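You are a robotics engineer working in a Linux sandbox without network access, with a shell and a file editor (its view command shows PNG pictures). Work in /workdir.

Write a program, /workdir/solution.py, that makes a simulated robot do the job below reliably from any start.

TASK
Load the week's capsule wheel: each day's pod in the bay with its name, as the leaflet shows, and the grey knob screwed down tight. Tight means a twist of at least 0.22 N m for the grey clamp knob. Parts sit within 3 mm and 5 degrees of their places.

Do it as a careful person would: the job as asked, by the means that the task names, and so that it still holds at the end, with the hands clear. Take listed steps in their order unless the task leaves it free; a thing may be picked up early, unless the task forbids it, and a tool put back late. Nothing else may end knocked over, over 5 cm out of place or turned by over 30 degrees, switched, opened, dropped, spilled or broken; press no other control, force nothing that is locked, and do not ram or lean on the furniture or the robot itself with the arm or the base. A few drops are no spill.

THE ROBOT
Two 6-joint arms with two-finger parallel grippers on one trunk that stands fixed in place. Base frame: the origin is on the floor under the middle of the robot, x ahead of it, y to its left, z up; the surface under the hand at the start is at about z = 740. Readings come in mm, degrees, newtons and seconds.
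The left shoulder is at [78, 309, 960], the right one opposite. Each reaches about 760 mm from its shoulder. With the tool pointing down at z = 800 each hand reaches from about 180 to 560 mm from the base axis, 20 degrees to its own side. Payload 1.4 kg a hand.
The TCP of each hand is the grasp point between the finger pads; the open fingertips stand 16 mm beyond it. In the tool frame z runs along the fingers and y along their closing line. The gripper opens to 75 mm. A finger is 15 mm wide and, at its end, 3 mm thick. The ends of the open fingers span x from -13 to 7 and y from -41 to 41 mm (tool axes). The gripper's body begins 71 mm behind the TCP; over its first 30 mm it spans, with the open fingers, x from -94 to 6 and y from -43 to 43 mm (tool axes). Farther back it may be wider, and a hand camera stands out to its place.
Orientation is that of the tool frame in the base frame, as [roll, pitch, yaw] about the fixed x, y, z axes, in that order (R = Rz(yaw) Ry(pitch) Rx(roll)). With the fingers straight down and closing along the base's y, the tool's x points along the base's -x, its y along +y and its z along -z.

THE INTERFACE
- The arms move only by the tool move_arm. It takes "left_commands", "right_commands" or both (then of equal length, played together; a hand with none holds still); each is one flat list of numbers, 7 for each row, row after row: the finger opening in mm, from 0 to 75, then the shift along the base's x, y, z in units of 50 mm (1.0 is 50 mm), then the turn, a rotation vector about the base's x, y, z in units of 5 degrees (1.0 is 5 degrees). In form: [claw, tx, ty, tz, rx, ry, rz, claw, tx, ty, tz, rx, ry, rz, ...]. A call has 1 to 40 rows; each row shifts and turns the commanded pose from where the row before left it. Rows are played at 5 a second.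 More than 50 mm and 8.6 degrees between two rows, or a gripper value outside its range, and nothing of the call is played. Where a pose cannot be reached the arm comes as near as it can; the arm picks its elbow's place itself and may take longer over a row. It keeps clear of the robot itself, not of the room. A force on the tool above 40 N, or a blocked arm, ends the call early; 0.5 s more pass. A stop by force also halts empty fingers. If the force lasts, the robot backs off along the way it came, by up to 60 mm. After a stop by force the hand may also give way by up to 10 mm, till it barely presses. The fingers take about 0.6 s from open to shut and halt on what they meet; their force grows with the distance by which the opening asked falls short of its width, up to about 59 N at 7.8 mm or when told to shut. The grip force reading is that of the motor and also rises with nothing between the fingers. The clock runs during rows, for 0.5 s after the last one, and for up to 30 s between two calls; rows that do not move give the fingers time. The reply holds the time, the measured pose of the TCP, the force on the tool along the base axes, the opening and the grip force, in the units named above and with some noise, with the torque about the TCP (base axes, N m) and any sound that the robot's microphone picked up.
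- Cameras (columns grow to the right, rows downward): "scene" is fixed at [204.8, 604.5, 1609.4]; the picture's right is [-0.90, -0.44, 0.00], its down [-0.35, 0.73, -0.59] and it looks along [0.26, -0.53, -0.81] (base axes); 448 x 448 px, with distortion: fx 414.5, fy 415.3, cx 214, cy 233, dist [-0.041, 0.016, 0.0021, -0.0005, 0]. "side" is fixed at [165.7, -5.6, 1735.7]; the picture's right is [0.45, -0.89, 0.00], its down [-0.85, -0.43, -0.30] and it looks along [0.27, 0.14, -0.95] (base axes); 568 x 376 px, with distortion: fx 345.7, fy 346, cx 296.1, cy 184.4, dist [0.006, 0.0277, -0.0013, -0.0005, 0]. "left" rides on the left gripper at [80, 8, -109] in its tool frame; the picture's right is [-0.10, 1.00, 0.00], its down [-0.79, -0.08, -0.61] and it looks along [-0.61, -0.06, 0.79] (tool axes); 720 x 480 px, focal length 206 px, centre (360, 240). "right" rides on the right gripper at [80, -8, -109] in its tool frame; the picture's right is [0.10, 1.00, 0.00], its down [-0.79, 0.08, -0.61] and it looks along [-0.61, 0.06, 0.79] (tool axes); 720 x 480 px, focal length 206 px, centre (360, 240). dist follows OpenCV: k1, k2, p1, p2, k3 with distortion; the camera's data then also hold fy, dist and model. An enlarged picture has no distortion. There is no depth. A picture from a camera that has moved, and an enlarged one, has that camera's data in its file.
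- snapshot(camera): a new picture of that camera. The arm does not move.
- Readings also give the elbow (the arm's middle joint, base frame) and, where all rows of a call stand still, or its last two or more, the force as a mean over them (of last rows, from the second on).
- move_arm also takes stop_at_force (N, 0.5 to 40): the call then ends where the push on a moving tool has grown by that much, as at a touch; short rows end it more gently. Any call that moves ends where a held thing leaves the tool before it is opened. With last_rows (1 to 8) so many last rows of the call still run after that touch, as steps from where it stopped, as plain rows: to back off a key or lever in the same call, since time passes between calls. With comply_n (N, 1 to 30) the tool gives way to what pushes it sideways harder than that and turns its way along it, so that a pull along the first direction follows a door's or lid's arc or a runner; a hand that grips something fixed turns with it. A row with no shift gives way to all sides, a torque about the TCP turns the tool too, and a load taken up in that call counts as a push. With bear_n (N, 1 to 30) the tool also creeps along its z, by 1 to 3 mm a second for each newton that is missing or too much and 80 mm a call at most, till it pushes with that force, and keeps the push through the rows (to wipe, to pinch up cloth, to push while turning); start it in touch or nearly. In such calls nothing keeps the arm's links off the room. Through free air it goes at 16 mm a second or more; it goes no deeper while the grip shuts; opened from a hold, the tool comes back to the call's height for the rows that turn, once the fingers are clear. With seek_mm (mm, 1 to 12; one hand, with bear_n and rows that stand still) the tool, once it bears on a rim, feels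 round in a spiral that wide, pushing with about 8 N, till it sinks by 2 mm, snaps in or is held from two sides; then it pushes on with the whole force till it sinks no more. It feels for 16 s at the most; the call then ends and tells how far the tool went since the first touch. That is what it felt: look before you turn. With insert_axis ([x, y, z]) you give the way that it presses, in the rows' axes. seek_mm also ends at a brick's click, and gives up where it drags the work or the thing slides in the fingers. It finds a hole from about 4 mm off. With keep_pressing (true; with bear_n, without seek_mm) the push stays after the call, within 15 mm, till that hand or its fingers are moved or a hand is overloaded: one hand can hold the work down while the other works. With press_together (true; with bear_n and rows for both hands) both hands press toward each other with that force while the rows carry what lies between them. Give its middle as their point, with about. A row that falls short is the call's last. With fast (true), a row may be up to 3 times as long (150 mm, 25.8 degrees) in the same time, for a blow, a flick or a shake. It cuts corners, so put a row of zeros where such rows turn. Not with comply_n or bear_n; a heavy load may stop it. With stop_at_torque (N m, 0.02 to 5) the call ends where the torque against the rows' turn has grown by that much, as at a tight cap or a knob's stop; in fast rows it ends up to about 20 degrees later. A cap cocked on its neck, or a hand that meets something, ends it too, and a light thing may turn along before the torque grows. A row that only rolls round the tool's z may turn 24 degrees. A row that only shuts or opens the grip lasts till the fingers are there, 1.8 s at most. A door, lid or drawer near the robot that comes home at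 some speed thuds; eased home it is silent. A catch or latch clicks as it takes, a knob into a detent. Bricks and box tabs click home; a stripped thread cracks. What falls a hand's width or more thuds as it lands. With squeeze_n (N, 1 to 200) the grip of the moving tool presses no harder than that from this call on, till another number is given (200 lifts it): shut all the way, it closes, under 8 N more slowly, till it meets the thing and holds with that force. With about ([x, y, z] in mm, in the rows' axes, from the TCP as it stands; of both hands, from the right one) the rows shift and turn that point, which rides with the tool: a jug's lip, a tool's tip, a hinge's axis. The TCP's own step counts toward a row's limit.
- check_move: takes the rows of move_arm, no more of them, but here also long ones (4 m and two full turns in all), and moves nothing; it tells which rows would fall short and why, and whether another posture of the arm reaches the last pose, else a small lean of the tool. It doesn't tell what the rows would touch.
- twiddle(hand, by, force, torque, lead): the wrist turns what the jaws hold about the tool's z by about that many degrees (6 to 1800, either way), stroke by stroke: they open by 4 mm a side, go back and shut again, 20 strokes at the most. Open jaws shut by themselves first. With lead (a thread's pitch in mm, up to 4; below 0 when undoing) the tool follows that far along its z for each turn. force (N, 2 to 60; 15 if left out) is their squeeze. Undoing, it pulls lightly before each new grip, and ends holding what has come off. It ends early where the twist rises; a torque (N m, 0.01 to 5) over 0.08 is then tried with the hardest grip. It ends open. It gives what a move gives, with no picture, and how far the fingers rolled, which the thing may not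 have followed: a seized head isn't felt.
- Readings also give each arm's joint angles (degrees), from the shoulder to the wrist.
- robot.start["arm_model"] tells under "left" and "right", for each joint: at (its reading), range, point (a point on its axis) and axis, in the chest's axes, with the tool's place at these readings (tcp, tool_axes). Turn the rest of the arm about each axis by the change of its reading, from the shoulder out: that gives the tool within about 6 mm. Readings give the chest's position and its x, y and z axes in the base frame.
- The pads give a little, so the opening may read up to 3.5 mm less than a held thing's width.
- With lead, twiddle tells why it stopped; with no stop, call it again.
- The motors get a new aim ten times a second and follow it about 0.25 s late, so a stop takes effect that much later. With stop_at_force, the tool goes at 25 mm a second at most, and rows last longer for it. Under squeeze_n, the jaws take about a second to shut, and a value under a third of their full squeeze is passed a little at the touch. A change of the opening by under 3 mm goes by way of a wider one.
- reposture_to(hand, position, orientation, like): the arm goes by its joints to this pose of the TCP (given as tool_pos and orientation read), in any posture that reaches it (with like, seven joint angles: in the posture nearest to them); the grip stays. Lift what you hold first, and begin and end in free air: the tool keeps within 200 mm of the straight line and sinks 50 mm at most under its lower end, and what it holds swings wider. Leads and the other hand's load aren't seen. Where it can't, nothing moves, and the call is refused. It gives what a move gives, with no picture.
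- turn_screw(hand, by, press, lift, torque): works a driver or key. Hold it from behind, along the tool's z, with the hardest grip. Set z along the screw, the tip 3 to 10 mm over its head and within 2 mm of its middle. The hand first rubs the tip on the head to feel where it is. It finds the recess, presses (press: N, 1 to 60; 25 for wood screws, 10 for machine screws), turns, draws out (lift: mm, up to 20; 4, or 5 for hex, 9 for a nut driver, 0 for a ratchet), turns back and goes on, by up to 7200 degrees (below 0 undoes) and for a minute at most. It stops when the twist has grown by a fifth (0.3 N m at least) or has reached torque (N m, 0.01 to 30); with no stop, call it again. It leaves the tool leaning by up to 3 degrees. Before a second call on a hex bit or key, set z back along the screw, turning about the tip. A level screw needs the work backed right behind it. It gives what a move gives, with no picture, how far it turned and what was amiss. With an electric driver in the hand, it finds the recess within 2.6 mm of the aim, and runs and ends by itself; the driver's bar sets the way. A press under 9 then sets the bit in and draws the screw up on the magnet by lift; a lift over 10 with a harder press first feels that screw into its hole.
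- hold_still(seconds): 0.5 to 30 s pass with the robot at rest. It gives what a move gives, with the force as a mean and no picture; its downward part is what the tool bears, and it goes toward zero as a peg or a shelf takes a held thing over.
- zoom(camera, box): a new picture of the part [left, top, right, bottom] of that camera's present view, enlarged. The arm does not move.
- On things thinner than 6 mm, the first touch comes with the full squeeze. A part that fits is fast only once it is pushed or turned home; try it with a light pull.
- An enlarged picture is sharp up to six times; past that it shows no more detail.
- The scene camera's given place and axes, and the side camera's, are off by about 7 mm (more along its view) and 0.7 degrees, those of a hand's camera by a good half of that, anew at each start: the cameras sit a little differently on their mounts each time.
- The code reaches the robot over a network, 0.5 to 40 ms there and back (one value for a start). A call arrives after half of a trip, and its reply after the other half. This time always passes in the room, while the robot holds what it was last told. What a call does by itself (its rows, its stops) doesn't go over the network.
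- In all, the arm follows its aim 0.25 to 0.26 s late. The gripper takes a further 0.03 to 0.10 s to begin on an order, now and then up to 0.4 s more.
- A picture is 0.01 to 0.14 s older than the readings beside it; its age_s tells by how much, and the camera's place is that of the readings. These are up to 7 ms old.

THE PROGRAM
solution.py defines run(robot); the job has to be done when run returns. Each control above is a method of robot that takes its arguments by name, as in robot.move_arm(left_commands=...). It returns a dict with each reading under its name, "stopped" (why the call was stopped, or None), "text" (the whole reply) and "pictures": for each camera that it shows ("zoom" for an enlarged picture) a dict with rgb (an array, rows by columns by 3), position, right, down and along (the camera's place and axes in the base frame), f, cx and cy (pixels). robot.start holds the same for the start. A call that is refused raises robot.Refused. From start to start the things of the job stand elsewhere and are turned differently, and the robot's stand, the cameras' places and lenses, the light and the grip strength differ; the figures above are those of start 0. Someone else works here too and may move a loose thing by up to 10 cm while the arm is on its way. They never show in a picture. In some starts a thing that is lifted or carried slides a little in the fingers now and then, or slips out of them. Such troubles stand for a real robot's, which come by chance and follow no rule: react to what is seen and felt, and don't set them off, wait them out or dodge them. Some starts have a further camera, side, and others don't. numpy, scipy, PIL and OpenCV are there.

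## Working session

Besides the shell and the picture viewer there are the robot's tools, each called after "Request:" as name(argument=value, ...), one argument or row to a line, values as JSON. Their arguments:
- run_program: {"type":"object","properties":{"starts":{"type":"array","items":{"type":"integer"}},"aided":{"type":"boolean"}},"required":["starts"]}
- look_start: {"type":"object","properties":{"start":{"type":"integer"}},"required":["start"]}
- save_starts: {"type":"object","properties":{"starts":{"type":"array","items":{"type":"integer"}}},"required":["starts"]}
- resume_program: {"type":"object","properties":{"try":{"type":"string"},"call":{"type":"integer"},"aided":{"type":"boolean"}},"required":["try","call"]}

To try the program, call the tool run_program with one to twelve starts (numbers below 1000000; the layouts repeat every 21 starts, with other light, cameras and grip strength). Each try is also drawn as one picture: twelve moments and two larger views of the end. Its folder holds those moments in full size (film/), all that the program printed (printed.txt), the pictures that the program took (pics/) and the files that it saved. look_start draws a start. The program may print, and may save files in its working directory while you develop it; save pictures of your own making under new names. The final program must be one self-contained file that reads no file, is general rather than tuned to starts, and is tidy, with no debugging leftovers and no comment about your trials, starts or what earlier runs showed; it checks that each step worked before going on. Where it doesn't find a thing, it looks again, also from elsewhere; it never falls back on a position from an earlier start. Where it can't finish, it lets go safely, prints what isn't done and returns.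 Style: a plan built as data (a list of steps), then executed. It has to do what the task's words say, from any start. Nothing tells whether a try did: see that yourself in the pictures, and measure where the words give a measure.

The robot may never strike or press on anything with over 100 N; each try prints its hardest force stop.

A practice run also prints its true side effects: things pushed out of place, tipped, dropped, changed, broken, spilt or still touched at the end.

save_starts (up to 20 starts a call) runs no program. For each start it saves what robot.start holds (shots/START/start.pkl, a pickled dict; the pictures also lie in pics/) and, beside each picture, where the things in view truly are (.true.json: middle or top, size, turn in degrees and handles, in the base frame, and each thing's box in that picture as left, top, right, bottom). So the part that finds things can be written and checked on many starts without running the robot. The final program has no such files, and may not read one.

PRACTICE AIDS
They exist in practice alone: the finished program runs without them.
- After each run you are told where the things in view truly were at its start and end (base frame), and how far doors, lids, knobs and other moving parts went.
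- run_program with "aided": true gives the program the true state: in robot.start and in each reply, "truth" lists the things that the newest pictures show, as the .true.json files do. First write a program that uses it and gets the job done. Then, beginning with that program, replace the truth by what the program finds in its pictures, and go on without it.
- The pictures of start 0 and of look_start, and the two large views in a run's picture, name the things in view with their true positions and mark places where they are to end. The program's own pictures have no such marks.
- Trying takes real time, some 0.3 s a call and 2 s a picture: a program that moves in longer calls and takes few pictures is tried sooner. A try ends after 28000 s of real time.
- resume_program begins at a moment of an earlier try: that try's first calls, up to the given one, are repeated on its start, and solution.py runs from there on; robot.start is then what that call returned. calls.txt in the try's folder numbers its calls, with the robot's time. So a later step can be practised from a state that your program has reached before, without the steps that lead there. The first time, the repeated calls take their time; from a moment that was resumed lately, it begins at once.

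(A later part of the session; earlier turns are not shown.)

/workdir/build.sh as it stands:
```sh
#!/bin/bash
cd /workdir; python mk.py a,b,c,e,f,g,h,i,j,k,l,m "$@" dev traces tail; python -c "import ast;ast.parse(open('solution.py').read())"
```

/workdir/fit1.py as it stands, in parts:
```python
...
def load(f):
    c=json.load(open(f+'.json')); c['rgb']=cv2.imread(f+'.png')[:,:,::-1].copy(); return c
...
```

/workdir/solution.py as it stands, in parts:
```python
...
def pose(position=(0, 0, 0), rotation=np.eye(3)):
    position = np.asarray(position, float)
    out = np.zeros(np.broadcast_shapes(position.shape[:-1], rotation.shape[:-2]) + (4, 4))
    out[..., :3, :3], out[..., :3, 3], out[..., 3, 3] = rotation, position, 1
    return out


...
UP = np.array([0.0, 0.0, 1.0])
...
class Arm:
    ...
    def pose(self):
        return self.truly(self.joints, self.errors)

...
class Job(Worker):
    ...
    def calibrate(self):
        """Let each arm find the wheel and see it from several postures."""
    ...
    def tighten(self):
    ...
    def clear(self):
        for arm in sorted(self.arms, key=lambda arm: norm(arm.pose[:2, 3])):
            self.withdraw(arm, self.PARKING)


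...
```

```bash
cd /workdir; cat src/k_job.py src/l_steps.py src/m_run.py
```

```text
# ---------------------------------------------------------------- handling the parts

DOWN = np.diag([-1.0, 1.0, -1.0])


def pointing(position, heading, slant, roll=0.0):
    """The tool slanted from straight down toward the heading; unrolled, its camera is underneath."""
    return pose(position, turn(2, heading) @ turn(1, -slant) @ DOWN @ turn(2, roll))


class Worker:
    """Moves the two arms about the scene: to look, to pick, and to put down."""

    LOOKOUTS = ((310, 200, 1040, 27), (330, 340, 1030, 20), (370, 170, 1000, 20), (260, 260, 1010, 12))
    PARKING = (280, 450, 1020, 20)  # each: ahead, to the arm's own side, height and slant

    def __init__(self, robot):
        self.arms, self.scene = [Arm(robot, side) for side in ("left", "right")], Scene()
        self.middle = 0.0  # how far to the left the work lies

    def travel(self, arm, T):
        """Swing the hand over to T, raised as far as needed to pass everything."""
        held = self.scene.held if self.scene.held and self.scene.held.arm is arm else None
        cloud = gripper_cloud(max(arm.width, arm.claw), arm.mount)
        if held:
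            cloud = np.r_[cloud, apply(inv(held.grip), held.part.cloud)]
        obstacles = self.scene.obstacles(held and held.part)
        low, high = arm.linkage.limits.T - arm.errors[arm.ZERO]
        start, goal = arm.joints, np.clip(arm.joints_for(T), low, high)

        def raised(lift):
            return np.clip(np.array([start, goal]) + (0, -lift, 0, lift, 0, 0), low, high)

        def cost(lift):
            over = np.linspace(*raised(lift), 16)
            path = np.r_[np.linspace(start, over[0], 3), over, np.linspace(over[-1], goal, 3)]
            free = clearance(np.array([arm.truly(q, arm.errors) for q in path]), cloud, obstacles)
            return (np.maximum(25 - free, 0) ** 2).sum() + 10 * lift

        lift = min((0, 2, 4, 7, 11, 16, 22), key=cost)
        arm.stop_check(arm.follow([*raised(lift), arm.led(goal)], 30 if held else 38))

    def withdraw(self, arm, post, middle=0.0):
        ahead, aside, height, slant = post
        T = arm.base @ pointing((ahead, middle + (aside if arm.side == "left" else -aside), height), 0, slant)
        if norm(gap(arm.pose, T)) > 50 and arm.room(T) > 0:
            self.travel(arm, T)

    def make_way(self, arm):
        for other in self.arms:
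            if other is not arm:
                self.withdraw(other, self.PARKING)

    def take_lookouts(self, lookout):
        for arm in sorted(self.arms, key=lambda arm: norm(arm.pose[:2, 3])):
            arm.claw = WIDE
            self.withdraw(arm, lookout, self.middle)

    def overlook(self, arm, roll, distance):
        """Point the hand at the wheel, as steeply as the arm allows, and look; returns the view."""
        heading = np.degrees(np.arctan2(*-apply(arm.base, arm.linkage.base)[1::-1]))
        for slant in range(20, 60, 5):
            T = pointing((0, 0, 20), heading, slant, roll) @ pose(-distance * UP)
            if arm.room(T) > 6:
                self.make_way(arm)
                self.travel(arm, T)
                return self.scene.see_wheel(arm)

    def survey(self, wanted):
        """Find the wheel and all loose parts anew; if a wanted one is not seen, look from elsewhere."""
        scene = self.scene
        missing = [part for part in scene.parts if not part.placed]
        for lookout in self.LOOKOUTS:
            self.take_lookouts(lookout)
            arms = [arm for arm in self.arms if self.get_bearings(arm)]
            missing = scene.search(arms, missing)
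            if wanted not in missing:
                return
        raise Setback(f"the {wanted.name} is nowhere to be seen")

    def get_bearings(self, arm):
        if self.scene.see_wheel(arm):
            return True
        moved = self.scene.find_wheel(arm)
        if moved is not None and arm is self.arms[0]:
            self.scene.board = inv(moved) @ self.scene.board
        return moved is not None

    # Picking and putting down

    def plan(self, part, home=True):
        return Planner(self.arms, self.scene, part, self.scene.held).next_transfer(home)

    def pick(self, transfer):
        """Take hold of a part and lift it; returns False if it no longer lies as was planned."""
        arm, part = transfer.arm, transfer.part
        self.make_way(arm)
        arm.claw = opening_for(transfer.width, PICK_ROOM)
        tool = transfer.tool_for(part.pose)
        self.travel(arm, shifted(tool, HOVER * way_in(tool)))
        self.scene.see_wheel(arm)
        if self.relocate(arm, part) > 15:
            return False
        part.failures.append(transfer)
        for _ in range(3):
            tool = transfer.tool_for(part.pose)
            arm.stop_check(arm.glide(shifted(tool, 22 * way_in(tool))))
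            arm.stop_check(arm.glide(tool, 8))
            self.relocate(arm, part)
            miss = gap(transfer.grip, inv(part.pose) @ arm.pose)
            if norm(miss[:3]) < 4.5 and norm(miss[3:]) < 5:
                break
        else:
            raise Setback(f"the fingers did not get round the {part.name}")
        arm.stop_check(arm.set_claw(0))
        if abs(arm.width - transfer.width + 0.5) > 4:
            raise Setback(f"the fingers did not close on the {part.name}")
        self.scene.held = transfer
        transfer.grip = inv(part.pose) @ arm.pose
        arm.stop_check(arm.glide(shifted(arm.pose, HOVER * UP)))
        self.see_held()
        part.failures.pop()
        return True

    def relocate(self, arm, part):
        """Measure a part from close by; returns how far it is from where it was thought to be."""
        seen = self.scene.measure(arm, part, part.pose[:3, 3], part.pose)
        if seen is None:
            raise Setback(f"the {part.name} is not where it was")
        change, part.pose = norm(gap(part.pose, seen)), seen
        return change

    def see_held(self):
        """Measure how the part sits in the fingers; returns how far it has slid."""
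        held = self.scene.held
        if held.arm.width < 15:
            raise Setback(f"the {held.part.name} has slipped out")
        held.part.pose = held.place
        change = self.relocate(held.arm, held.part)
        held.grip = inv(held.part.pose) @ held.arm.pose
        return change

    def release(self, room):
        """Open the fingers, and take them up and away."""
        held, arm = self.scene.held, self.scene.held.arm
        held.part.pose, self.scene.held = held.place, None
        arm.set_claw(opening_for(held.width, room))
        arm.stop_check(arm.glide(shifted(arm.pose, HOVER * way_in(arm.pose)), 10))

    def stand(self, target):
        held, arm = self.scene.held, self.scene.held.arm
        self.travel(arm, shifted(held.tool_for(target), 30 * UP))
        self.scene.see_wheel(arm)
        self.see_held()
        arm.stop_check(arm.glide(shifted(held.tool_for(target), -2 * UP), 6))
        self.release(PICK_ROOM)
        held.part.failures.clear()

    def line_up(self, target, rise, within):
        """Lower the held part to the target again and again, till it arrives close enough to it."""
        held, arm, lead = self.scene.held, self.scene.held.arm, None
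        for attempt in range(8):
            lead = arm.lower(held.tool_for(target), rise, lead)
            if not self.scene.see_wheel(arm):
                raise Setback("the wheel is not where it was")
            self.see_held()
            miss = gap(held.place, target)
            if norm(miss[:2]) < within * (1 + attempt / 12) and norm(miss[3:]) < 2.5:
                return
        raise Setback(f"the {held.part.name} could not be lined up")

    def fit_in(self, target, gap_above, rise, within, sunk):
        """Carry the held part over its place and sink it in, to within `sunk` above the target."""
        held, arm = self.scene.held, self.scene.held.arm
        self.travel(arm, shifted(held.tool_for(target), (gap_above + rise) * UP))
        if not self.scene.see_wheel(arm):
            raise Setback("the wheel is not where it was")
        self.see_held()
        for _ in range(3):
            self.line_up(shifted(target, gap_above * UP), rise, within)
            arm.stop_check(arm.nudge(np.r_[0, 0, target[2, 3] - held.place[2, 3] - 6, 0, 0, 0], 4))
            self.scene.see_wheel(arm)
            if held.place[2, 3] - target[2, 3] < sunk:
                return
        raise Setback(f"the {held.part.name} does not go in")

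    def recover(self):
        """Put down what is held, on a free spot if possible, and get the hands clear."""
        held = self.scene.held
        if held and held.arm.width > 15:
            with contextlib.suppress(Setback):
                held.arm.glide(shifted(held.arm.pose, max(75 - held.place[2, 3], 0) * UP))
                aside = self.plan(held.part, home=False)
                if aside:
                    self.stand(aside.target)
        if self.scene.held:
            if held.arm.width > 15:
                held.arm.glide(shifted(held.arm.pose, -max(held.place[2, 3] - 10, 0) * UP), 6, stop_at_force=15)
            held.part.pose, self.scene.held = None, None
        for arm in self.arms:
            if arm.claw == 0:
                arm.set_claw(opening_for(arm.width, PLACE_ROOM + 2))
            if arm.pose[2, 3] < 70:
                arm.glide(shifted(arm.pose, HOVER * way_in(arm.pose)), 10)


# ---------------------------------------------------------------- the steps of the job

class Job(Worker):
    def __init__(self, robot):
        super().__init__(robot)
        self.calibrated, self.inspected, self.tight = [], False, False

    def calibrate(self):
        """Let each arm find the wheel and see it from several postures."""
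        for arm in self.arms:
            if arm in self.calibrated:
                continue
            self.make_way(arm)
            for lookout in self.LOOKOUTS:
                self.withdraw(arm, lookout, self.middle)
                if not arm.knows_mount:
                    arm.find_fingers(arm.snapshot())
                if self.scene.find_wheel(arm) is not None:
                    break
            else:
                raise Setback("the wheel is nowhere to be seen")
            self.middle = inv(arm.base)[1, 3]
            for roll, distance in ((0, 200), (60, 160), (-60, 130)):
                self.overlook(arm, roll, distance)
            self.calibrated.append(arm)

    def fetch(self, part):
        """Get the part into a grip in which it can go to its goal, standing it down to change grips."""
        self.survey(part)
        for _ in range(10):
            transfer = self.plan(part) or self.plan_clearing(part)
            if not self.pick(transfer):
                continue
            onward = self.plan(transfer.part, home=transfer.part is part)
            if onward is None:
                raise Setback(f"there is no way to put the {transfer.part.name} down")
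            if onward.final:
                return onward.target
            self.stand(onward.target)
            self.survey(part)
        raise Setback(f"the {part.name} could not be brought to the wheel")

    def plan_clearing(self, part):
        """A transfer that takes a close neighbour out of the way."""
        for other in self.scene.parts:
            if other is not part and not other.placed and other.pose is not None \
                    and norm(other.pose[:3, 3] - part.pose[:3, 3]) < 120:
                transfer = self.plan(other, home=False)
                if transfer:
                    return transfer
        raise Setback(f"there is no way to take hold of the {part.name}")

    def seat(self, pod):
        self.inspected = False
        goal = self.fetch(pod)
        arm = self.scene.held.arm
        self.fit_in(goal, gap_above=11.5, rise=26, within=1.2, sunk=2.5)
        self.release(PLACE_ROOM)
        pod.pose, pod.placed = goal, True
        view = self.scene.see_wheel(arm)
        if view:
            self.scene.check_bays(arm, view)

    def inspect(self):
        """Before the knob covers them, see that every pod is down in its bay."""
        unseen = set(self.scene.pods)
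        for roll, arm in itertools.product((0, 60, -60), sorted(self.arms, key=lambda arm: norm(arm.pose[:2, 3]))):
            view = self.overlook(arm, roll, 120)
            unseen -= set(self.scene.check_bays(arm, view) if view else [])
            if not any(pod.placed for pod in unseen):
                self.inspected = not unseen
                return
        raise Setback("not every pod could be seen")

    def mount(self):
        knob = self.scene.knob
        goal = self.fetch(knob)
        held, arm = self.scene.held, self.scene.held.arm
        self.fit_in(shifted(goal, -7 * UP), gap_above=10.5, rise=25, within=0.8, sunk=3)
        height = held.place[2, 3]
        self.stroke(arm, held.grip, heading_of(goal), heading_of(goal) - FIRST_TURN, height - 7)
        knob.placed = True
        self.release(PICK_ROOM)
        knob.pose = pose(height * UP)

    def stroke(self, arm, grip, start, end, height, **options):
        """Swing a hand that is round the knob's hub about the stud, from one heading to another."""
        headings = np.linspace(start, end, int(abs(end - start) / 8) + 2)
        path = np.array([arm.joints_for(T @ grip) for T in pose(height * UP, turn(2, headings))])
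        return arm.follow(path + np.tanh(np.gradient(path, axis=0) / 0.3) * arm.DRAG, 20, **options)

    def best_swing(self):
        """The arm and the grip that can swing farthest about the stud, with the first and last heading."""
        headings, obstacles, options = np.arange(-360, 361, 5), self.scene.obstacles(self.scene.knob), []
        for arm, slant in itertools.product(self.arms, range(-45, 46, 5)):
            tool = pointing((0, 0, 0), 0, slant)
            grip = pose(Knob.pad_at(tool[:3, 2]), tool[:3, :3]) @ pose(-PAD)
            tools = pose(POD_TOP * UP, turn(2, headings)) @ grip
            fine = np.minimum(arm.room(tools), arm.room(shifted(tools, 10 * UP))) > 6
            if fine.any():
                fine[fine] = clearance(tools[fine], gripper_cloud(52, arm.mount), obstacles) > 3
            marks = np.flatnonzero(np.diff(np.r_[False, fine, False])).reshape(-1, 2)
            for first, last in headings[marks - (0, 1)]:
                span = min(last - first, 150)
                middle = (first + last) / 2
                options.append((span + 0.1 * (last - first) - 2 * abs(slant), arm, grip, middle + span / 2, middle - span / 2))
        if not options:
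            raise Setback("neither hand can swing about the stud")
        return max(options, key=lambda option: option[0])[1:]

    def tighten(self):
        knob, scene = self.scene.knob, self.scene
        arm, grip, start, end = self.best_swing()
        log('swing',arm.side,180-tilt_of(grip),start,end)
        self.make_way(arm)
        arm.claw = 52.0
        self.travel(arm, pose((knob.pose[2, 3] + 30) * UP, turn(2, start)) @ grip)
        scene.see_wheel(arm)
        arm.stop_check(arm.glide(pose(knob.pose[2, 3] * UP, turn(2, start)) @ grip, 8))
        for _ in range(30):
            if not scene.see_wheel(arm):
                raise Setback("the wheel is not where it was")
            self.relocate(arm, knob)
            height = knob.pose[2, 3]
            knob.pose = pose(height * UP)
            save(self)
            arm.stop_check(arm.set_claw(0))
            taken = inv(pose(height * UP, turn(2, start))) @ arm.pose
            log('grip',gap(grip,taken),arm.width)
            why = self.stroke(arm, taken, start, end, height - 5, stop_at_torque=0.15)
            log('after',P(arm.pose@inv(taken)),arm.reading('moment')*100,arm.reading('contact_force'))
            if why:
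                log(arm.reply['text'][-400:]); scene.see_wheel(arm); save(self)
                if height<43.5: arm.set_claw(52); break
            arm.set_claw(52)
            arm.stop_check(self.stroke(arm, grip, heading_of(arm.pose @ inv(grip) @ pose(rotation=turn(2,-(start+end)/2)))+(start+end)/2, start, height))
        arm.glide(shifted(arm.pose, HOVER * UP), 10)
        self.tight = True

    def clear(self):
        for arm in sorted(self.arms, key=lambda arm: norm(arm.pose[:2, 3])):
            self.withdraw(arm, self.PARKING)


# ---------------------------------------------------------------- the plan

Step = collections.namedtuple("Step", "name action done")
ATTEMPTS = 7  # for each step


def make_plan(job):
    scene = job.scene
    return [
        Step("find the wheel", job.calibrate, lambda: len(job.calibrated) == len(job.arms)),
        *(Step(f"put the {pod.name} in its bay", functools.partial(job.seat, pod), lambda pod=pod: pod.placed)
          for pod in scene.pods),
        Step("check the pods", job.inspect, lambda: job.inspected),
        Step("set the knob on the stud", job.mount, lambda: scene.knob.placed),
        Step("screw the knob down tight", job.tighten, lambda: job.tight),
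    ]


def run(robot):
    """Always works on the first step that is not done, so that one which came undone is done again."""
    job = Job(robot)
    plan, attempts = make_plan(job), collections.Counter()
    while (step := next((step for step in plan if not step.done()), None)) and attempts[step.name] < ATTEMPTS:
        attempts[step.name] += 1
        try:
            step.action()
        except (Setback, robot.Refused) as trouble:
            print(f"Setback in '{step.name}': {trouble}")
            job.recover()
    with contextlib.suppress(Setback):
        job.clear()
    undone = [step.name for step in plan if not step.done()]
    print("Not done: " + "; ".join(undone) if undone else "The wheel is loaded and the knob is tight.")
```

```bash
cd /workdir; cat exp/dev.py exp/traces.py exp/tail.py mk.py rp.py t2.py t4.py dv.py t_plan.py; ls exp runs
```

```text
# ======== development harness (not part of the final program)
import pickle,time,traceback,os
np.set_printoptions(precision=1,suppress=True,linewidth=200)
LOGF=open('log.txt','w') if 'OFFLINE' not in globals() else None
NOW=[0,0]
def log(*a): print(f'[{NOW[0]} {NOW[1]:.0f}s]',*a,file=LOGF,flush=True)
def small(r):
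    r=dict(r); r['pictures']={k:dict(v,rgb=cv2.imencode('.png',np.ascontiguousarray(v['rgb']),[cv2.IMWRITE_PNG_COMPRESSION,1])[1]) for k,v in r.get('pictures',{}).items()}; return r
class Recorder:
    def __init__(s,robot):
        s.r=robot; s.start=robot.start; s.Refused=robot.Refused; s.f=open('rec.pkl','wb'); pickle.dump(('start',{},small(robot.start)),s.f)
    def __getattr__(s,name):
        def call(**k):
            r=getattr(s.r,name)(**k); pickle.dump((name,k,small(r)),s.f); s.f.flush(); NOW[0]+=1; NOW[1]=r.get('clock',NOW[1])
            if r.get('stopped'): log('STOPPED',r['stopped'])
            for l in r['text'].split('\n'):
                if 'sound' in l or 'hear' in l or 'microphone' in l: log('SOUND',l[:150])
            return r
        return call
def P(T): return 'None' if T is None else f'{T[:3,3]} h{heading_of(T):.1f} t{tilt_of(T):.1f}'
def show(x):
    if isinstance(x,np.ndarray): return P(x) if x.shape==(4,4) else str(x) if x.size<8 else ''
    if isinstance(x,Arm): return x.side
    if isinstance(x,(Pod,Knob)): return x.name[:3]
    if isinstance(x,Fit): return f'fit{x.share:.2f}/{x.count}'
    if isinstance(x,Transfer): return f'<{x.arm.side} {x.part.name[:3]} w{x.width} slant{180-tilt_of(x.target@x.grip):.0f} room{x.arm.room(x.target@x.grip):.0f} {"FINAL" if x.final else P(x.target)}>'
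    if isinstance(x,(list,tuple)): return '['+','.join(map(show,x))+']' if len(x)<9 else ''
    if isinstance(x,float): return f'{x:.2f}'
    return str(x) if x is None or isinstance(x,(int,str,bool,np.bool_)) else ''
def trace(cls,*names,before=False):
    for name in names:
        if not hasattr(cls,name): continue
        def wrap(f,name=name):
            def g(s,*a,**k):
                if before: log('>',name,*map(show,a))
                try: r=f(s,*a,**k)
                except Setback as e:
                    if not hasattr(e,'told'): log('SETBACK in',name,e); e.told=1
                    raise
                if not before: log('  ',name,*map(show,a[:3] if name!='measure' or len(a)<4 else a[:2]),'->',show(r),*([gap(a[3],r)] if name=='measure' and len(a)>3 and r is not None else []),LAST[0] if name=='measure' else '')
                return r
            return g
        setattr(cls,name,wrap(getattr(cls,name)))
LAST=['']
_fe=fit_edges
def fit_edges(view,*a):
    f=_fe(view,*a)
    if len(LAST)<2 or LAST[1] is not view or f.share>LAST[2]: LAST[:]=show(f),view,f.share
    return f
_learn=Arm.learn
def learn(s,f): log('   learn',s.side,show(f),gap(np.eye(4),s.camera@f.pose)); _learn(s,f)
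Arm.learn=learn
exec(open('/workdir/exp/traces.py').read()) if 'OFFLINE' in globals() else None
def save(job):
    if LOGF is None: return
    sc=job.scene; h=sc.held
    st=dict(arms=[{k:v for k,v in vars(a).items() if k not in('robot','linkage','wide','reply')} for a in job.arms],start=small(job.arms[0].robot.start),
        parts=[(p.pose,p.placed) for p in sc.parts],board=sc.board,job={k:v for k,v in vars(job).items() if isinstance(v,(int,float,bool))},
        held=h and (job.arms.index(h.arm),sc.parts.index(h.part),h.grip,h.width,h.target,h.final))
    pickle.dump(st,open(f'state_{NOW[0]}.pkl','wb')); log('saved')
def restore(robot,path):
    st=pickle.load(open(path,'rb')); now=robot.start; s0=dict(st['start']); s0['pictures']={k:dict(v,rgb=cv2.imdecode(v['rgb'],1)) for k,v in s0['pictures'].items()}
    robot.start=s0; job=Job(robot); sc=job.scene; NOW[0]=int(path.split('_')[-1][:-4])
    r=robot.hold_still(seconds=.5)
    for a,d in zip(job.arms,st['arms']): vars(a).update(d); a.reply=r
    for p,(T,pl) in zip(sc.parts,st['parts']): p.pose,p.placed=T,pl
    sc.board=st['board']; vars(job).update(st['job']); job.calibrated=list(job.arms)
    if st['held']: i,j,*rest=st['held']; sc.held=Transfer(job.arms[i],sc.parts[j],*rest)
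    return job
trace(Scene,'find_wheel','measure','search','check_bays')
trace(Planner,'next_transfer')
def saving(name):
    f=getattr(Job,name)
    def g(s,*a): save(s); return f(s,*a)
    setattr(Job,name,g)
for n in('seat','mount','tighten'): saving(n)
trace(Job,'calibrate','seat','mount','tighten','inspect','pick','stand','fit_in','recover','survey','release',before=True)
trace(Job,'travel')
_lower=Arm.lower
def lower(s,T,*a):
    r=_lower(s,T,*a); log('   lower miss',gap(T,s.pose)); return r
Arm.lower=lower
_run=run
def run(robot):
    t0=time.process_time()
    try: _run(Recorder(robot))
    except Exception: log(traceback.format_exc()); raise
    finally: log('cpu',round(time.process_time()-t0))
import sys
from dv import src
open('/workdir/solution.py','w').write(src(*sys.argv[1].split(','))+''.join(open(f'/workdir/exp/{f}.py').read() for f in sys.argv[2:]))
from dv import *
OFFLINE=True
exec(src(*'abcefghijklm')); exec(open('/workdir/exp/dev.py').read())
def big(r):
    r=dict(r); r['pictures']={k:dict(v,rgb=cv2.imdecode(v['rgb'],1)) for k,v in r.get('pictures',{}).items()}; return r
def records(run):
    f=open(glob.glob(f'/workdir/runs/{run}*/rec.pkl')[0] if not os.path.exists(f'/workdir/runs/{run}') else f'/workdir/runs/{run}/rec.pkl','rb'); out=[]
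    while True:
        try: out.append(pickle.load(f))
        except EOFError: return out
class End(BaseException): pass
class Replay:
    Refused=KeyError
    def __init__(s,rec,stop=None): s.rec=rec; s.i=0; s.start=big(rec[0][2]); s.stop=stop or len(rec); s.last=0
    def segment(s):
        j=s.last+1
        while j<len(s.rec) and s.rec[j][0] in('zoom','snapshot'): yield j; j+=1
    def give(s,j):
        s.i=j; NOW[:]=j,s.rec[j][2].get('clock',0)
        if j>=s.stop: raise End
        return big(s.rec[j][2])
    def snapshot(s,camera):
        js=[j for j in s.segment() if s.rec[j][0]=='snapshot' and s.rec[j][1]['camera']==camera]
        if not js: js=[j for j in range(s.last,0,-1) if s.rec[j][0]=='snapshot' and s.rec[j][1]['camera']==camera]; print('(old snapshot)')
        return s.give(next((j for j in js if j>s.i),js[0]))
    def zoom(s,camera,box):
        js=[j for j in s.segment() if s.rec[j][0]=='zoom' and s.rec[j][1]['camera']==camera]
        d=lambda j:np.abs(np.array(s.rec[j][1]['box'])-box).max()/(box[2]-box[0])
        j=min(js,key=lambda j:d(j)+.01*(j<=s.i)) if js else None
        if j is not None and d(j)<.25: return s.give(j)
        print('(made-up zoom)'); r=s.snapshot(camera); p=dict(r['pictures'][camera]); k=720/(box[2]-box[0])
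        p['rgb']=cv2.warpAffine(p['rgb'],np.array([[k,0,-k*box[0]+(k-1)/2],[0,k,-k*box[1]+(k-1)/2]]),(720,480),flags=cv2.INTER_CUBIC); p['f']*=k; p['cx']=(p['cx']-box[0])*k; p['cy']=(p['cy']-box[1])*k
        return dict(r,pictures={'zoom':p})
    def __getattr__(s,name):
        def call(**k):
            j=max([s.last,*s.segment()])+1
            if j>=len(s.rec): raise End
            s.last=j; return s.give(j)
        return call
FITS=[]
exec(open("/workdir/exp/traces.py").read()) if 0 else None
_fit=fit_edges
def fit_edges(view,guess,edges_of,blockers,*a):
    f=_fit(view,guess,edges_of,blockers,*a); FITS.append((NOW[0],view,f,edges_of,blockers,guess)); del FITS[:-60]; return f
def drawn(n,view,f,edges_of,blockers,guess=None):
    im=view.rgb.astype(np.uint8).copy(); E=edges_of(inv(f.pose)[:3,3]).seen(view,f.pose,blockers)
    for u in view.pixels(apply(f.pose,E.points)): cv2.circle(im,tuple(int(round(a*16)) for a in u),20,(0,255,255),-1,cv2.LINE_AA,4)
    cv2.putText(im,f'{n} {f.share:.2f}/{f.count}',(8,30),0,1,(255,0,255),2); return im
def sheet(first=0,last=1e9,cols=3,h=320):
    best={}
    for e in FITS:
        if first<=e[0]<=last and (e[0] not in best or e[2].share>=best[e[0]][2].share): best[e[0]]=e
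    tile([drawn(*e) for e in best.values()],'/workdir/v/a.png',cols,h)
def pics(rec,ns,cols=3,h=320): tile([list(big(rec[n][2])['pictures'].values())[0]['rgb'] for n in ns],'/workdir/v/a.png',cols,h)
from rp import *
import rp
rec=records(sys.argv[1]); ns=eval(sys.argv[2]); a,b=min(ns),max(ns)
_log=rp.log
rp.log=lambda *x: _log(*x) if a<=NOW[0]<=b and len(sys.argv)>4 else None
keep={}
_f=rp.fit_edges
def fe(*x):
    f=_f(*x); e=rp.FITS[-1]
    if e[0] in ns and (e[0] not in keep or f.share>=keep[e[0]][2].share): keep[e[0]]=e
    return f
rp.fit_edges=fe
R=Replay(rec,b+1)
states=sorted(int(f.split('_')[-1][:-4]) for f in glob.glob(f'runs/{sys.argv[1]}/state_*.pkl')); states=[s for s in states if s<a]
try:
    if states:
        R.last=max(j for j in range(states[-1]+1) if rec[j][0] not in('zoom','snapshot')); R.i=states[-1]; R.hold_still=lambda seconds: rec[R.last][2]
        job=restore(R,f'runs/{sys.argv[1]}/state_{states[-1]}.pkl'); rp.Job=lambda robot:job
        job.inspected=job.inspected
    run(R)
except End: pass
tile([drawn(*keep[n]) if n in keep else list(big(rec[n][2])['pictures'].values())[0]['rgb'] for n in ns if rec[n][0] in('zoom','snapshot')],'v/a.png',int(sys.argv[3]) if len(sys.argv)>3 else 3,360)
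from rp import *
import rp
def state(run,n=None):
    rec=records(run); ns=sorted(int(f.split('_')[-1][:-4]) for f in glob.glob(f'runs/{run}/state_*.pkl')); n=ns[-1] if n is None else n
    R=Replay(rec); R.last=max(j for j in range(n+1) if rec[j][0] not in('zoom','snapshot')); R.i=n; R.hold_still=lambda seconds: rec[R.last][2]
    return restore(R,f'runs/{run}/state_{n}.pkl')
if __name__=='__main__':
    job=state('016_start9'); pod=job.scene.pods[4]
    for a in job.arms:
        print(a.side,a.errors[a.ZERO],inv(a.base)[:3,3])
        T=pod.goal@pod.grips.poses; sl=180-tilt_of(T); ok=(pod.grips.widths==40)&(sl<70)
        print([(int(round(s)),round(float(r)),round(float(r2))) for s,r,r2 in zip(sl[ok],a.room(T[ok]),a.room(shifted(T[ok],40*UP))) if r>-22])
    d=pickle.load(open('shots/0/start.pkl','rb')); print(d['arm_model']['left']['range'],job.arms[0].linkage.crank)
import pickle,sys,os,glob,json
def src(*names):
    return ''.join(open(f).read() for n in names for f in sorted(glob.glob(f'/workdir/src/{n}_*.py')))
import numpy as np, cv2
np.set_printoptions(precision=2,suppress=True,linewidth=170)
def tile(ims,out,cols=3,h=None):
    if h: ims=[cv2.resize(i,(int(i.shape[1]*h/i.shape[0]),h),interpolation=cv2.INTER_AREA if h<i.shape[0] else cv2.INTER_CUBIC) for i in ims]
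    H=max(i.shape[0] for i in ims);W=max(i.shape[1] for i in ims)
    M=np.zeros(((len(ims)+cols-1)//cols*H,min(cols,len(ims))*W,3),np.uint8)
    for k,i in enumerate(ims): M[k//cols*H:k//cols*H+i.shape[0],k%cols*W:k%cols*W+i.shape[1]]=i
    cv2.imwrite(out,M[:,:,::-1])
def load(run): return pickle.load(open(f'/workdir/runs/{run}/log.pkl','rb'))
from dv import *
exec(src('a','b','c','e','f','h'))
import time
DAYS=[('MON','red'),('TUE','orange'),('WED','yellow'),('THU','green'),('FRI','blue'),('SAT','purple'),('SUN','pink')]
class A:
    def __init__(s,d,h,W):
        s.side=h;s.L=Linkage(d['arm_model'][h],np.array(d['chest position']));s.W=W
        p=d['pictures'][h];T=pose(d[h+'_tool_pos'],Rotation.from_euler('xyz',d[h+'_orientation'],degrees=True).as_matrix());s.mount=inv(T)@View(p).stated
    def room(s,T): return s.L.inverse(shifted(T,s.W))[1]
WH={0:(550,110),15:(500,110),17:(550,160)}
for s in (map(int,sys.argv[1:]) if sys.argv[1:] else range(21)):
    d=pickle.load(open(f'shots/{s}/start.pkl','rb'));T={}
    for f in glob.glob(f'shots/{s}/pics/*.true.json'):
        for t in json.load(open(f))['things']:
            if 'shirt' in t['name'] or 'cloth' in t['name'] or 'bag' in t['name'] or 'mat' in t['name']: continue
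            T[t['name'].split()[0]]=t
    W=np.r_[T['pod']['centre'][:2] if 'pod' in T else WH[s],752.]
    arms=[A(d,h,W) for h in('left','right')]; parts=[]
    for i,(n,c) in enumerate(DAYS):
        p=Pod(n,i,0,0,0);t=T[c];p.pose=pose(t['centre']-W,turn(2,t['yaw']-90)@turn(1,90 if t['tilt']>60 else 0))
        if 0<t['tilt']<60:p.pose[2,3]=14
        parts.append(p)
    k=Knob();k.pose=pose(T['grey']['centre']-W-[0,0,11]);parts.append(k)
    out=[];t0=time.time()
    for p in parts:
        obs=FURNITURE+[so.moved(o.pose) for o in parts if o is not p for so in o.solids]
        r=Planner(arms,p,obs).route(); txt=p.name[:3]+':';at=p.pose
        for t in r:
            g=p.grips.poses[t.grip]; txt+=f"{t.arm.side[0]}{int(p.grips.widths[t.grip])}/{int(round(180-tilt_of(at@g)))}"+(f"lean{int(round(tilt_of(t.target)))}" if t.final and tilt_of(t.target)>1 else '')+'>';at=t.target
        out.append(txt[:-1] if r else txt+'NONE!!'); p.pose=p.goal
    print(s,W[:2].astype(int),' '.join(out),round(time.time()-t0))
exp:
base0.py
base1.py
dev.py
e1.py
e2.py
e3.py
e4.py
e5.py
e6.py
e7.py
e8.py
s1.py
tail.py
traces.py

runs:
002_start1
004_start9
005_start9
006_start30
006_start51
006_start9
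007_start19
007_start4
007_start6
007_start8
008_start5
008_start6
009_start5
009_start6
010_start6
011_start6
012_start5
012_start6
013_start6
013_start9
014_start0
014_start19
015_start6
016_start3
016_start9
```

```bash
cd /workdir; ls runs/015_start6 runs/016_start3 runs/016_start9; tail -25 runs/015_start6/log.txt | cut -c1-200; tail -5 runs/015_start6/calls.txt | cut -c1-200
```

```text
runs/015_start6:
calls.txt
film
film.png
log.txt
pics
printed.txt
rec.pkl
solution.py

runs/016_start3:
calls.txt
film
film.png
log.txt
pics
printed.txt
rec.pkl
solution.py
state_138.pkl
state_20.pkl
state_202.pkl
state_331.pkl
state_396.pkl
state_463.pkl
state_489.pkl
state_559.pkl
state_636.pkl
state_68.pkl

runs/016_start9:
calls.txt
film
film.png
log.txt
pics
printed.txt
rec.pkl
solution.py
state_164.pkl
state_20.pkl
state_256.pkl
state_267.pkl
state_276.pkl
state_285.pkl
state_294.pkl
state_303.pkl
state_312.pkl
state_56.pkl
state_96.pkl
[454 529s] > fit_in [ 0.  0. 49.] h0.0 t0.0
[455 532s]    travel left [ -7.6  -2.  108.5] h-164.8 t155.1 -> None
[456 532s]    learn left fit0.95/100 [ 1.   0.6 -0.4  0.1  0.   0.1]
[457 532s]    measure left cla [-1.9 -5.3 85.3] [-1.9 -5.3 85.3] h-0.3 t0.3 -> [-2.  -5.3 85.3] h-0.3 t0.3
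[457 532s]    see_held -> 0.16
[459 536s]    lower miss [-2.3 -1.1 -2.  -0.   0.3  0.2]
[460 536s]    learn left fit1.00/102 [ 0.5  0.2 -0.2  0.   0.2  0.1]
[461 536s]    measure left cla [-3.  -1.3 57.5] [-3.  -1.3 57.5] h0.2 t0.3 -> [-2.9 -1.3 57.4] h0.2 t0.4
[461 536s]    see_held -> 0.10
[463 540s]    lower miss [-0.8  1.5 -1.8  0.1  0.4 -0.2]
[464 540s]    learn left fit1.00/97 [ 0.1 -0.1 -0.2 -0.   0.2 -0. ]
[465 540s]    measure left cla [-1.1  1.6 57.7] [-1.1  1.6 57.7] h-0.2 t0.4 -> [-1.   1.6 57.7] h-0.2 t0.4
[465 540s]    see_held -> 0.03
[467 544s]    lower miss [0.3 0.2 0.8 0.1 0.1 0. ]
[468 544s]    learn left fit0.99/94 [ 0.1 -0.5 -0.1 -0.   0.1 -0.1]
[469 544s]    measure left cla [ 0.2  0.7 60.3] [ 0.2  0.7 60.3] h0.1 t0.1 -> [ 0.2  0.6 60.3] h0.1 t0.2
[469 544s]    see_held -> 0.03
[471 546s]    learn left fit1.00/94 [-0.   0.  -0.5  0.   0.1  0. ]
[472 546s]    measure left cla [ 0.2  0.  49. ] [ 0.2  0.  49. ] h0.0 t0.1 -> [ 0.2 -0.  49. ] h0.0 t0.2
[472 546s]    see_held -> 0.14
[473 548s]    stroke left [-7.7 -2.  24. ] h-164.9 t154.8 0.00 -60.00 42.02 -> None
[473 548s] > release 9.00
[475 552s] > tighten
[476 555s]    travel left [-194.9  268.8  268. ] h177.4 t160.0 -> None
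[476 555s] cpu 57
472 545.9 s zoom
473 548.5 s move_arm
474 549.4 s move_arm
475 551.5 s move_arm
476 554.7 s move_arm
```

```bash
cd /workdir; grep -E "SETBACK|STOP|SOUND|next_tr|check_bays|> seat" runs/016_start9/log.txt | cut -c1-170 | head -70
```

```text
[20 36s] > seat Mon
[35 42s]    next_transfer True -> <left Mon w40 slant20 room21 FINAL> 
[44 59s]    next_transfer True -> <left Mon w40 slant20 room20 FINAL> 
[56 70s]    check_bays left  -> [Mon] 
[56 70s] > seat Tue
[70 78s]    next_transfer True -> <left Tue w40 slant0 room24 FINAL> 
[80 94s]    next_transfer True -> <left Tue w40 slant3 room18 FINAL> 
[96 111s]    check_bays left  -> [Mon,Tue] 
[96 111s] > seat Wed
[109 118s]    next_transfer True -> <right Wed w40 slant25 room42 [-165.  -90.    2.] h0.0 t0.0> 
[119 132s]    next_transfer True -> <right Wed w40 slant27 room43 [-165.  -90.    2.] h0.0 t0.0> 
[138 146s]    next_transfer True -> <left Wed w40 slant10 room27 FINAL> 
[148 162s]    next_transfer True -> <left Wed w40 slant11 room29 FINAL> 
[164 180s]    check_bays left  -> [Mon,Tue,Wed] 
[164 180s] > seat Thu
[176 187s]    next_transfer True -> <left Thu w40 slant45 room10 [-165.  270.    2.] h-150.0 t0.0> 
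[185 204s]    next_transfer True -> <left Thu w40 slant45 room11 [-165.  270.    2.] h-150.0 t0.0> 
[203 221s]    next_transfer True -> <left Thu w40 slant25 room24 FINAL> 
[212 237s]    next_transfer True -> <left Thu w40 slant27 room53 [-165.  -90.    2.] h0.0 t0.0> 
[230 257s]    next_transfer True -> <left Thu w40 slant25 room25 FINAL> 
[240 272s]    next_transfer True -> <left Thu w40 slant25 room26 FINAL> 
[256 290s]    check_bays left  -> [Mon,Tue,Wed,Thu] 
[256 290s] > seat Fri
[267 298s]    next_transfer True -> None 
[267 298s] SETBACK in seat there is no way to take hold of the Friday pod
[267 298s] > seat Fri
[276 298s]    next_transfer True -> None 
[276 298s] SETBACK in seat there is no way to take hold of the Friday pod
[276 298s] > seat Fri
[285 298s]    next_transfer True -> None 
[285 298s] SETBACK in seat there is no way to take hold of the Friday pod
[285 298s] > seat Fri
[294 298s]    next_transfer True -> None 
[294 298s] SETBACK in seat there is no way to take hold of the Friday pod
[294 298s] > seat Fri
[303 298s]    next_transfer True -> None 
[303 298s] SETBACK in seat there is no way to take hold of the Friday pod
[303 298s] > seat Fri
[312 298s]    next_transfer True -> None 
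[312 298s] SETBACK in seat there is no way to take hold of the Friday pod
[312 298s] > seat Fri
[321 298s]    next_transfer True -> None 
[321 298s] SETBACK in seat there is no way to take hold of the Friday pod
```

```bash
cd /workdir; cat > exp/e9.py <<'EOF'

def run(robot):
    s0=pickle.load(open('/workdir/runs/015_start6/rec.pkl','rb'))[2]; s0['pictures']={k:dict(v,rgb=cv2.imdecode(v['rgb'],1)) for k,v in s0['pictures'].items()}
    robot.start=s0; job=Job(robot); r=robot.hold_still(seconds=.5)
    for a in job.arms: a.reply=r; a.aim=a.read
    sc=job.scene
    for p in sc.pods: p.pose,p.placed=p.goal,True
    sc.knob.pose,sc.knob.placed=pose(49*UP),True
    job.calibrate()
    job.tighten()
    job.clear()
EOF
./build.sh e9; grep -n "_run=run" solution.py
```

```text
1675:_run=run
```

Request:
resume_program(
  try="015_start6",
  call=476,
)

```text
start 6: the program crashed; ended at 682 s after 76 calls; force stops 0; side effects: none; picture: runs/017_start6/film.png
truly, at the start (base frame, mm): red monday pod middle [347.0, 0.0, 754.0], turned 165.0 degrees; orange tuesday pod middle [489.0, 518.0, 754.0], turned -104.0 degrees; yellow wednesday pod middle [660.0, 201.0, 766.0], turned -92.0 degrees; green thursday pod middle [618.0, 463.0, 766.0], turned -15.0 degrees; blue friday pod middle [352.0, 129.0, 754.0], turned -83.0 degrees; purple saturday pod middle [395.0, 485.0, 763.0], turned -100.0 degrees; pink sunday pod middle [370.0, -116.0, 762.0], turned -34.0 degrees; grey clamp knob middle [623.0, 355.0, 763.0], turned 113.0 degrees; pod wheel middle [500.0, 160.0, 780.0], turned -90.0 degrees; dark work board middle [550.0, 160.0, 749.0], turned -90.0 degrees
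truly, at the end (base frame, mm): red monday pod middle [457.0, 174.0, 780.0], turned -97.0 degrees; orange tuesday pod middle [481.0, 211.0, 780.0], turned -149.0 degrees; yellow wednesday pod middle [525.0, 216.0, 780.0], turned 160.0 degrees; green thursday pod middle [557.0, 183.0, 780.0], turned 108.0 degrees; blue friday pod middle [551.0, 138.0, 780.0], turned 57.0 degrees; purple saturday pod middle [512.0, 115.0, 780.0], turned 5.0 degrees; pink sunday pod middle [470.0, 130.0, 780.0], turned -46.0 degrees; grey clamp knob middle [508.0, 167.0, 810.0], turned 24.0 degrees; pod wheel middle [508.0, 167.0, 780.0], turned -98.0 degrees; dark work board middle [550.0, 160.0, 749.0], turned -90.0 degrees; leaflet middle [825.0, 172.0, 873.0], turned -91.0 degrees; cloth tray middle [275.0, -675.0, 762.0], turned -90.0 degrees; divider middle [515.0, -450.0, 774.0], turned 0.0 degrees; slotted block middle [515.0, -450.0, 750.0], turned 0.0 degrees; red tea towel middle [581.0, -629.0, 757.0], its own corners [[527.0, -618.0, 741.0], [480.0, -667.0, 745.0], [721.0, -604.0, 741.0], [694.0, -499.0, 741.0]], 28% lying open
Traceback (most recent call last):
  File "solution.py", line 1678, in run
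    try: _run(Recorder(robot))
         ~~~~^^^^^^^^^^^^^^^^^
  File "solution.py", line 1590, in run
    job.tighten()
    ~~~~~~~~~~~^^
  File "solution.py", line 1628, in g
    try: r=f(s,*a,**k)
           ~^^^^^^^^^^
  File "solution.py", line 1666, in g
    def g(s,*a): save(s); return f(s,*a)
                                 ~^^^^^^
  File "solution.py", line 1525, in tighten
    raise Setback("the wheel is not where it was")
<run_path>.Setback: the wheel is not where it was
```

```bash
cd /workdir; cut -c1-190 runs/017_start6/log.txt | head -120
```

```text
[1 556s] > calibrate
[2 558s]    travel left [310. 200. 288.] h180.0 t153.0 -> None 
[4 558s]    learn left fit1.00/151 [  0.   -0.  -21.9   3.    3.4  -0.1]
[4 558s]    find_wheel left -> [485.8 188.7  -0. ] h2.5 t0.0 
[5 562s]    travel left [-65.4  20.1 207.9] h162.9 t160.0 -> None 
[6 562s]    learn left fit0.86/134 [-0.3 -5.4  1.1  0.6  0.2  0.2]
[7 565s]    travel left [-52.3  16.1 170.4] h101.4 t160.0 -> None 
[8 565s]    learn left fit1.00/150 [ 0.4 -0.8  0.3  0.2 -0.3 -0.2]
[9 569s]    travel left [-42.5  13.1 142.2] h-135.6 t160.0 -> None 
[10 569s]    learn left fit1.00/123 [ 1.6 -1.2 -0.   0.1 -0.1  0.2]
[11 572s]    travel left [-194.3  269.9  268. ] h177.5 t160.0 -> None 
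[12 576s]    travel right [310.  -11.3 288. ] h180.0 t153.0 -> None 
[14 576s]    learn right fit1.00/145 [ 0.  -0.  28.   5.7 -1.3  0.1]
[14 576s]    find_wheel right -> [503.7 199.4   0. ] h-1.6 t0.0 
[15 580s]    travel right [-64.4 -76.5 193.2] h-130.1 t150.0 -> None 
[16 580s]    learn right fit0.98/193 [-4.5 -3.9 -5.5 -0.2  0.4 -0.3]
[17 582s]    travel right [-43.5 -51.8 165. ] h167.6 t155.0 -> None 
[18 582s]    learn right fit1.00/123 [-0.8  0.6 -0.6  0.2  0.5  0.1]
[19 587s]    travel right [-35.4 -42.1 137.8] h-67.7 t155.0 -> None 
[20 587s]    learn right fit0.94/102 [-2.   3.9  1.2  0.5 -0.5  0.2]
[20 587s] > tighten
[20 587s] saved
[20 587s] swing left 0.0 55.0 -95.0
[21 592s]    travel right [-205.9 -655.2  268. ] h-178.4 t160.0 -> None 
[22 596s]    travel left [ -1.7  -2.5 105. ] h-125.0 t180.0 -> None 
[23 596s]    learn left fit0.96/130 [ 1.  -1.2  0.7  0.  -0.1 -0.1]
[25 597s]    learn left fit1.00/112 [ 0.6 -0.1  0.1  0.2 -0.1 -0.1]
[26 597s]    measure left cla -> [ 0.  -0.2 48.9] h0.0 t0.2 [ 0.  -0.2 -0.1 -0.1 -0.2  0. ] fit0.93/135
[26 597s] saved
[27 599s] grip [ 0.3 -0.1 -1.9  0.6  0.4  0.1] 30.6
[28 606s] after [-0.3 -1.8 48.8] h-94.8 t0.6 [-9. 37.  2.] [-3.6  3.2  1.1]
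[31 612s]    learn left fit1.00/111 [ 0.1  0.5  0.3 -0.   0.  -0.1]
[32 612s]    measure left cla -> [-0.   0.  48.5] h0.0 t0.3 [-0.   0.  -0.4 -0.2 -0.2  0. ] fit0.93/133
[32 612s] saved
[33 614s] grip [-1.1 -0.3 -2.   0.2  0.3 -0. ] 30.0
[34 620s] after [ 0.3 -1.4 48.5] h-94.8 t0.4 [-13.  38.   7.] [1.2 0.3 1.5]
[37 625s]    learn left fit1.00/111 [ 0.5  0.7 -0.1  0.   0.1 -0.4]
[38 625s]    measure left cla -> [ 0.1 -0.1 47.8] h0.0 t0.2 [ 0.1 -0.1 -0.7 -0.2 -0.2  0. ] fit0.94/135
[38 625s] saved
[39 627s] grip [-0.7 -0.5 -2.1  0.3  0.3  0.1] 29.0
[40 628s] STOPPED stopped in row 3 (left hand): the torque grew by the amount asked; the commanded pose is now the measured one
[40 628s] after [-0.2 -1.2 48. ] h54.0 t0.2 [-29. -38. -12.] [ 7.  -1.1  0. ]
[40 628s] ht_finger_force: 0.0
right_joint angles: [-43.8, -0.9, 0.0, 94.9, 66.5, 74.4, -41.6]
right_elbow: [71.8, -310.0, 1224.8]
left joints allow a turn about the tool's z of: [190.0, -40.0]
chest position: [-0.1, -0.1, 959.9]
chest axes: [[1.0, 0.0, 0.0001], [0.0, 1.0, 0.0], [-0.0001, 0.0, 1.0]]
stopped in row 3 (left hand): the torque grew by the amount asked; the commanded pose is now the measured one
[41 628s]    learn left fit0.91/125 [ 0.  -1.7  0.3  0.3 -0.1 -0.6]
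[41 628s] saved
[44 630s]    learn left fit1.00/113 [-0.5 -0.4 -0.1  0.   0.2 -0.4]
[45 630s]    measure left cla -> [ 0.  -0.2 48. ] h0.0 t0.2 [ 0.  -0.2  0.2 -0.1 -0.1  0. ] fit0.94/135
[45 630s] saved
[46 631s] grip [-0.5  0.7 -2.6  0.7  0.2 -0.1] 29.2
[47 632s] STOPPED stopped in row 3 (left hand): the torque grew by the amount asked; the commanded pose is now the measured one
[47 632s] after [ 0.6 -1.  48.3] h53.2 t0.1 [ -7. -34. -12.] [ 1.8 -0.6  0.5]
[47 632s] ght_finger_force: 0.1
right_joint angles: [-43.8, -0.9, 0.0, 94.9, 66.5, 74.4, -41.6]
right_elbow: [71.8, -310.0, 1224.8]
left joints allow a turn about the tool's z of: [190.0, -40.0]
chest position: [0.0, -0.1, 959.9]
chest axes: [[1.0, 0.0, 0.0001], [0.0, 1.0, 0.0], [-0.0001, 0.0, 1.0]]
stopped in row 3 (left hand): the torque grew by the amount asked; the commanded pose is now the measured one
[48 632s]    learn left fit1.00/111 [ 0.2 -0.2 -0.   0.   0.1 -0.3]
[48 632s] saved
[51 634s]    learn left fit1.00/110 [-0.2  1.1 -0.3  0.   0.2 -0.2]
[52 634s]    measure left cla -> [ 0.1  0.  47.9] h0.0 t0.2 [ 0.1  0.  -0.1 -0.2 -0.1  0. ] fit0.91/130
[52 634s] saved
[53 636s] grip [-2.1 -0.6 -2.1  0.8  0.3 -1.2] 29.5
[54 636s] STOPPED stopped in row 3 (left hand): the torque grew by the amount asked; the commanded pose is now the measured one
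[54 636s] after [ 0.4 -0.1 48.5] h52.6 t0.3 [ -6. -36. -11.] [ 2.7 -1.1  1.2]
[54 636s] ght_finger_force: 0.2
right_joint angles: [-43.8, -0.9, 0.0, 94.9, 66.5, 74.4, -41.6]
right_elbow: [71.8, -310.0, 1224.8]
left joints allow a turn about the tool's z of: [190.0, -50.0]
chest position: [0.0, -0.1, 959.9]
chest axes: [[1.0, 0.0, 0.0001], [0.0, 1.0, 0.0], [-0.0001, 0.0, 1.0]]
stopped in row 3 (left hand): the torque grew by the amount asked; the commanded pose is now the measured one
[55 636s]    learn left fit1.00/113 [ 0.4 -1.2  0.8 -0.   0.2 -0.4]
[55 636s] saved
[58 639s]    learn left fit1.00/112 [ 0.9  0.6  0.3 -0.  -0.2  0. ]
[59 639s]    measure left cla -> [ 0.1 -0.  48. ] h0.0 t0.3 [ 0.1 -0.   0.1 -0.2 -0.2  0. ] fit0.92/131
[59 639s] saved
[60 640s] grip [-2.2  0.4 -0.8  1.1  0.6 -2.6] 29.6
[61 648s] after [ 1.7 -0.2 48.6] h-97.4 t1.1 [-36.  43.  -5.] [-5.2  5.5  1.6]
[64 654s]    learn left fit1.00/97 [ 2.   2.1 -0.6  0.2  0.  -2.2]
[65 654s]    measure left cla -> [ 0.1 -0.1 47.3] h-0.0 t0.1 [ 0.1 -0.1 -0.7 -0.   0.1 -0. ] fit0.91/128
[65 654s] saved
[66 655s] grip [-4.   0.6 -0.9  0.9  0.8 -0.6] 30.7
[67 661s] after [ 0.1 -0.2 47.5] h-97.3 t0.7 [-14.  40.   8.] [0.7 0.3 1.7]
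[70 667s]    learn left fit0.99/93 [ 7.   0.6  3.5  0.1 -0.9  0. ]
[71 667s]    measure left cla -> [-0.7 -0.1 47.6] h0.0 t0.5 [-0.7 -0.1  0.3 -0.2 -0.5  0. ] fit0.93/125
[71 667s] saved
[72 668s] grip [-8.1  4.7 -1.3  1.3  1.1 -2.5] 30.4
[73 675s] after [-4.8  2.8 48. ] h-97.2 t0.7 [11. 42.  7.] [ 1.4 -0.2  0.9]
[76 682s] SETBACK in tighten the wheel is not where it was
[76 682s] Traceback (most recent call last):
  File "solution.py", line 1678, in run
    try: _run(Recorder(robot))
         ~~~~^^^^^^^^^^^^^^^^^
  File "solution.py", line 1590, in run
    job.tighten()
    ~~~~~~~~~~~^^
  File "solution.py", line 1628, in g
    try: r=f(s,*a,**k)
           ~^^^^^^^^^^
  File "solution.py", line 1666, in g
    def g(s,*a): save(s); return f(s,*a)
                                 ~^^^^^^
  File "solution.py", line 1525, in tighten
    raise Setback("the wheel is not where it was")
<run_path>.Setback: the wheel is not where it was

[76 682s] cpu 8
```

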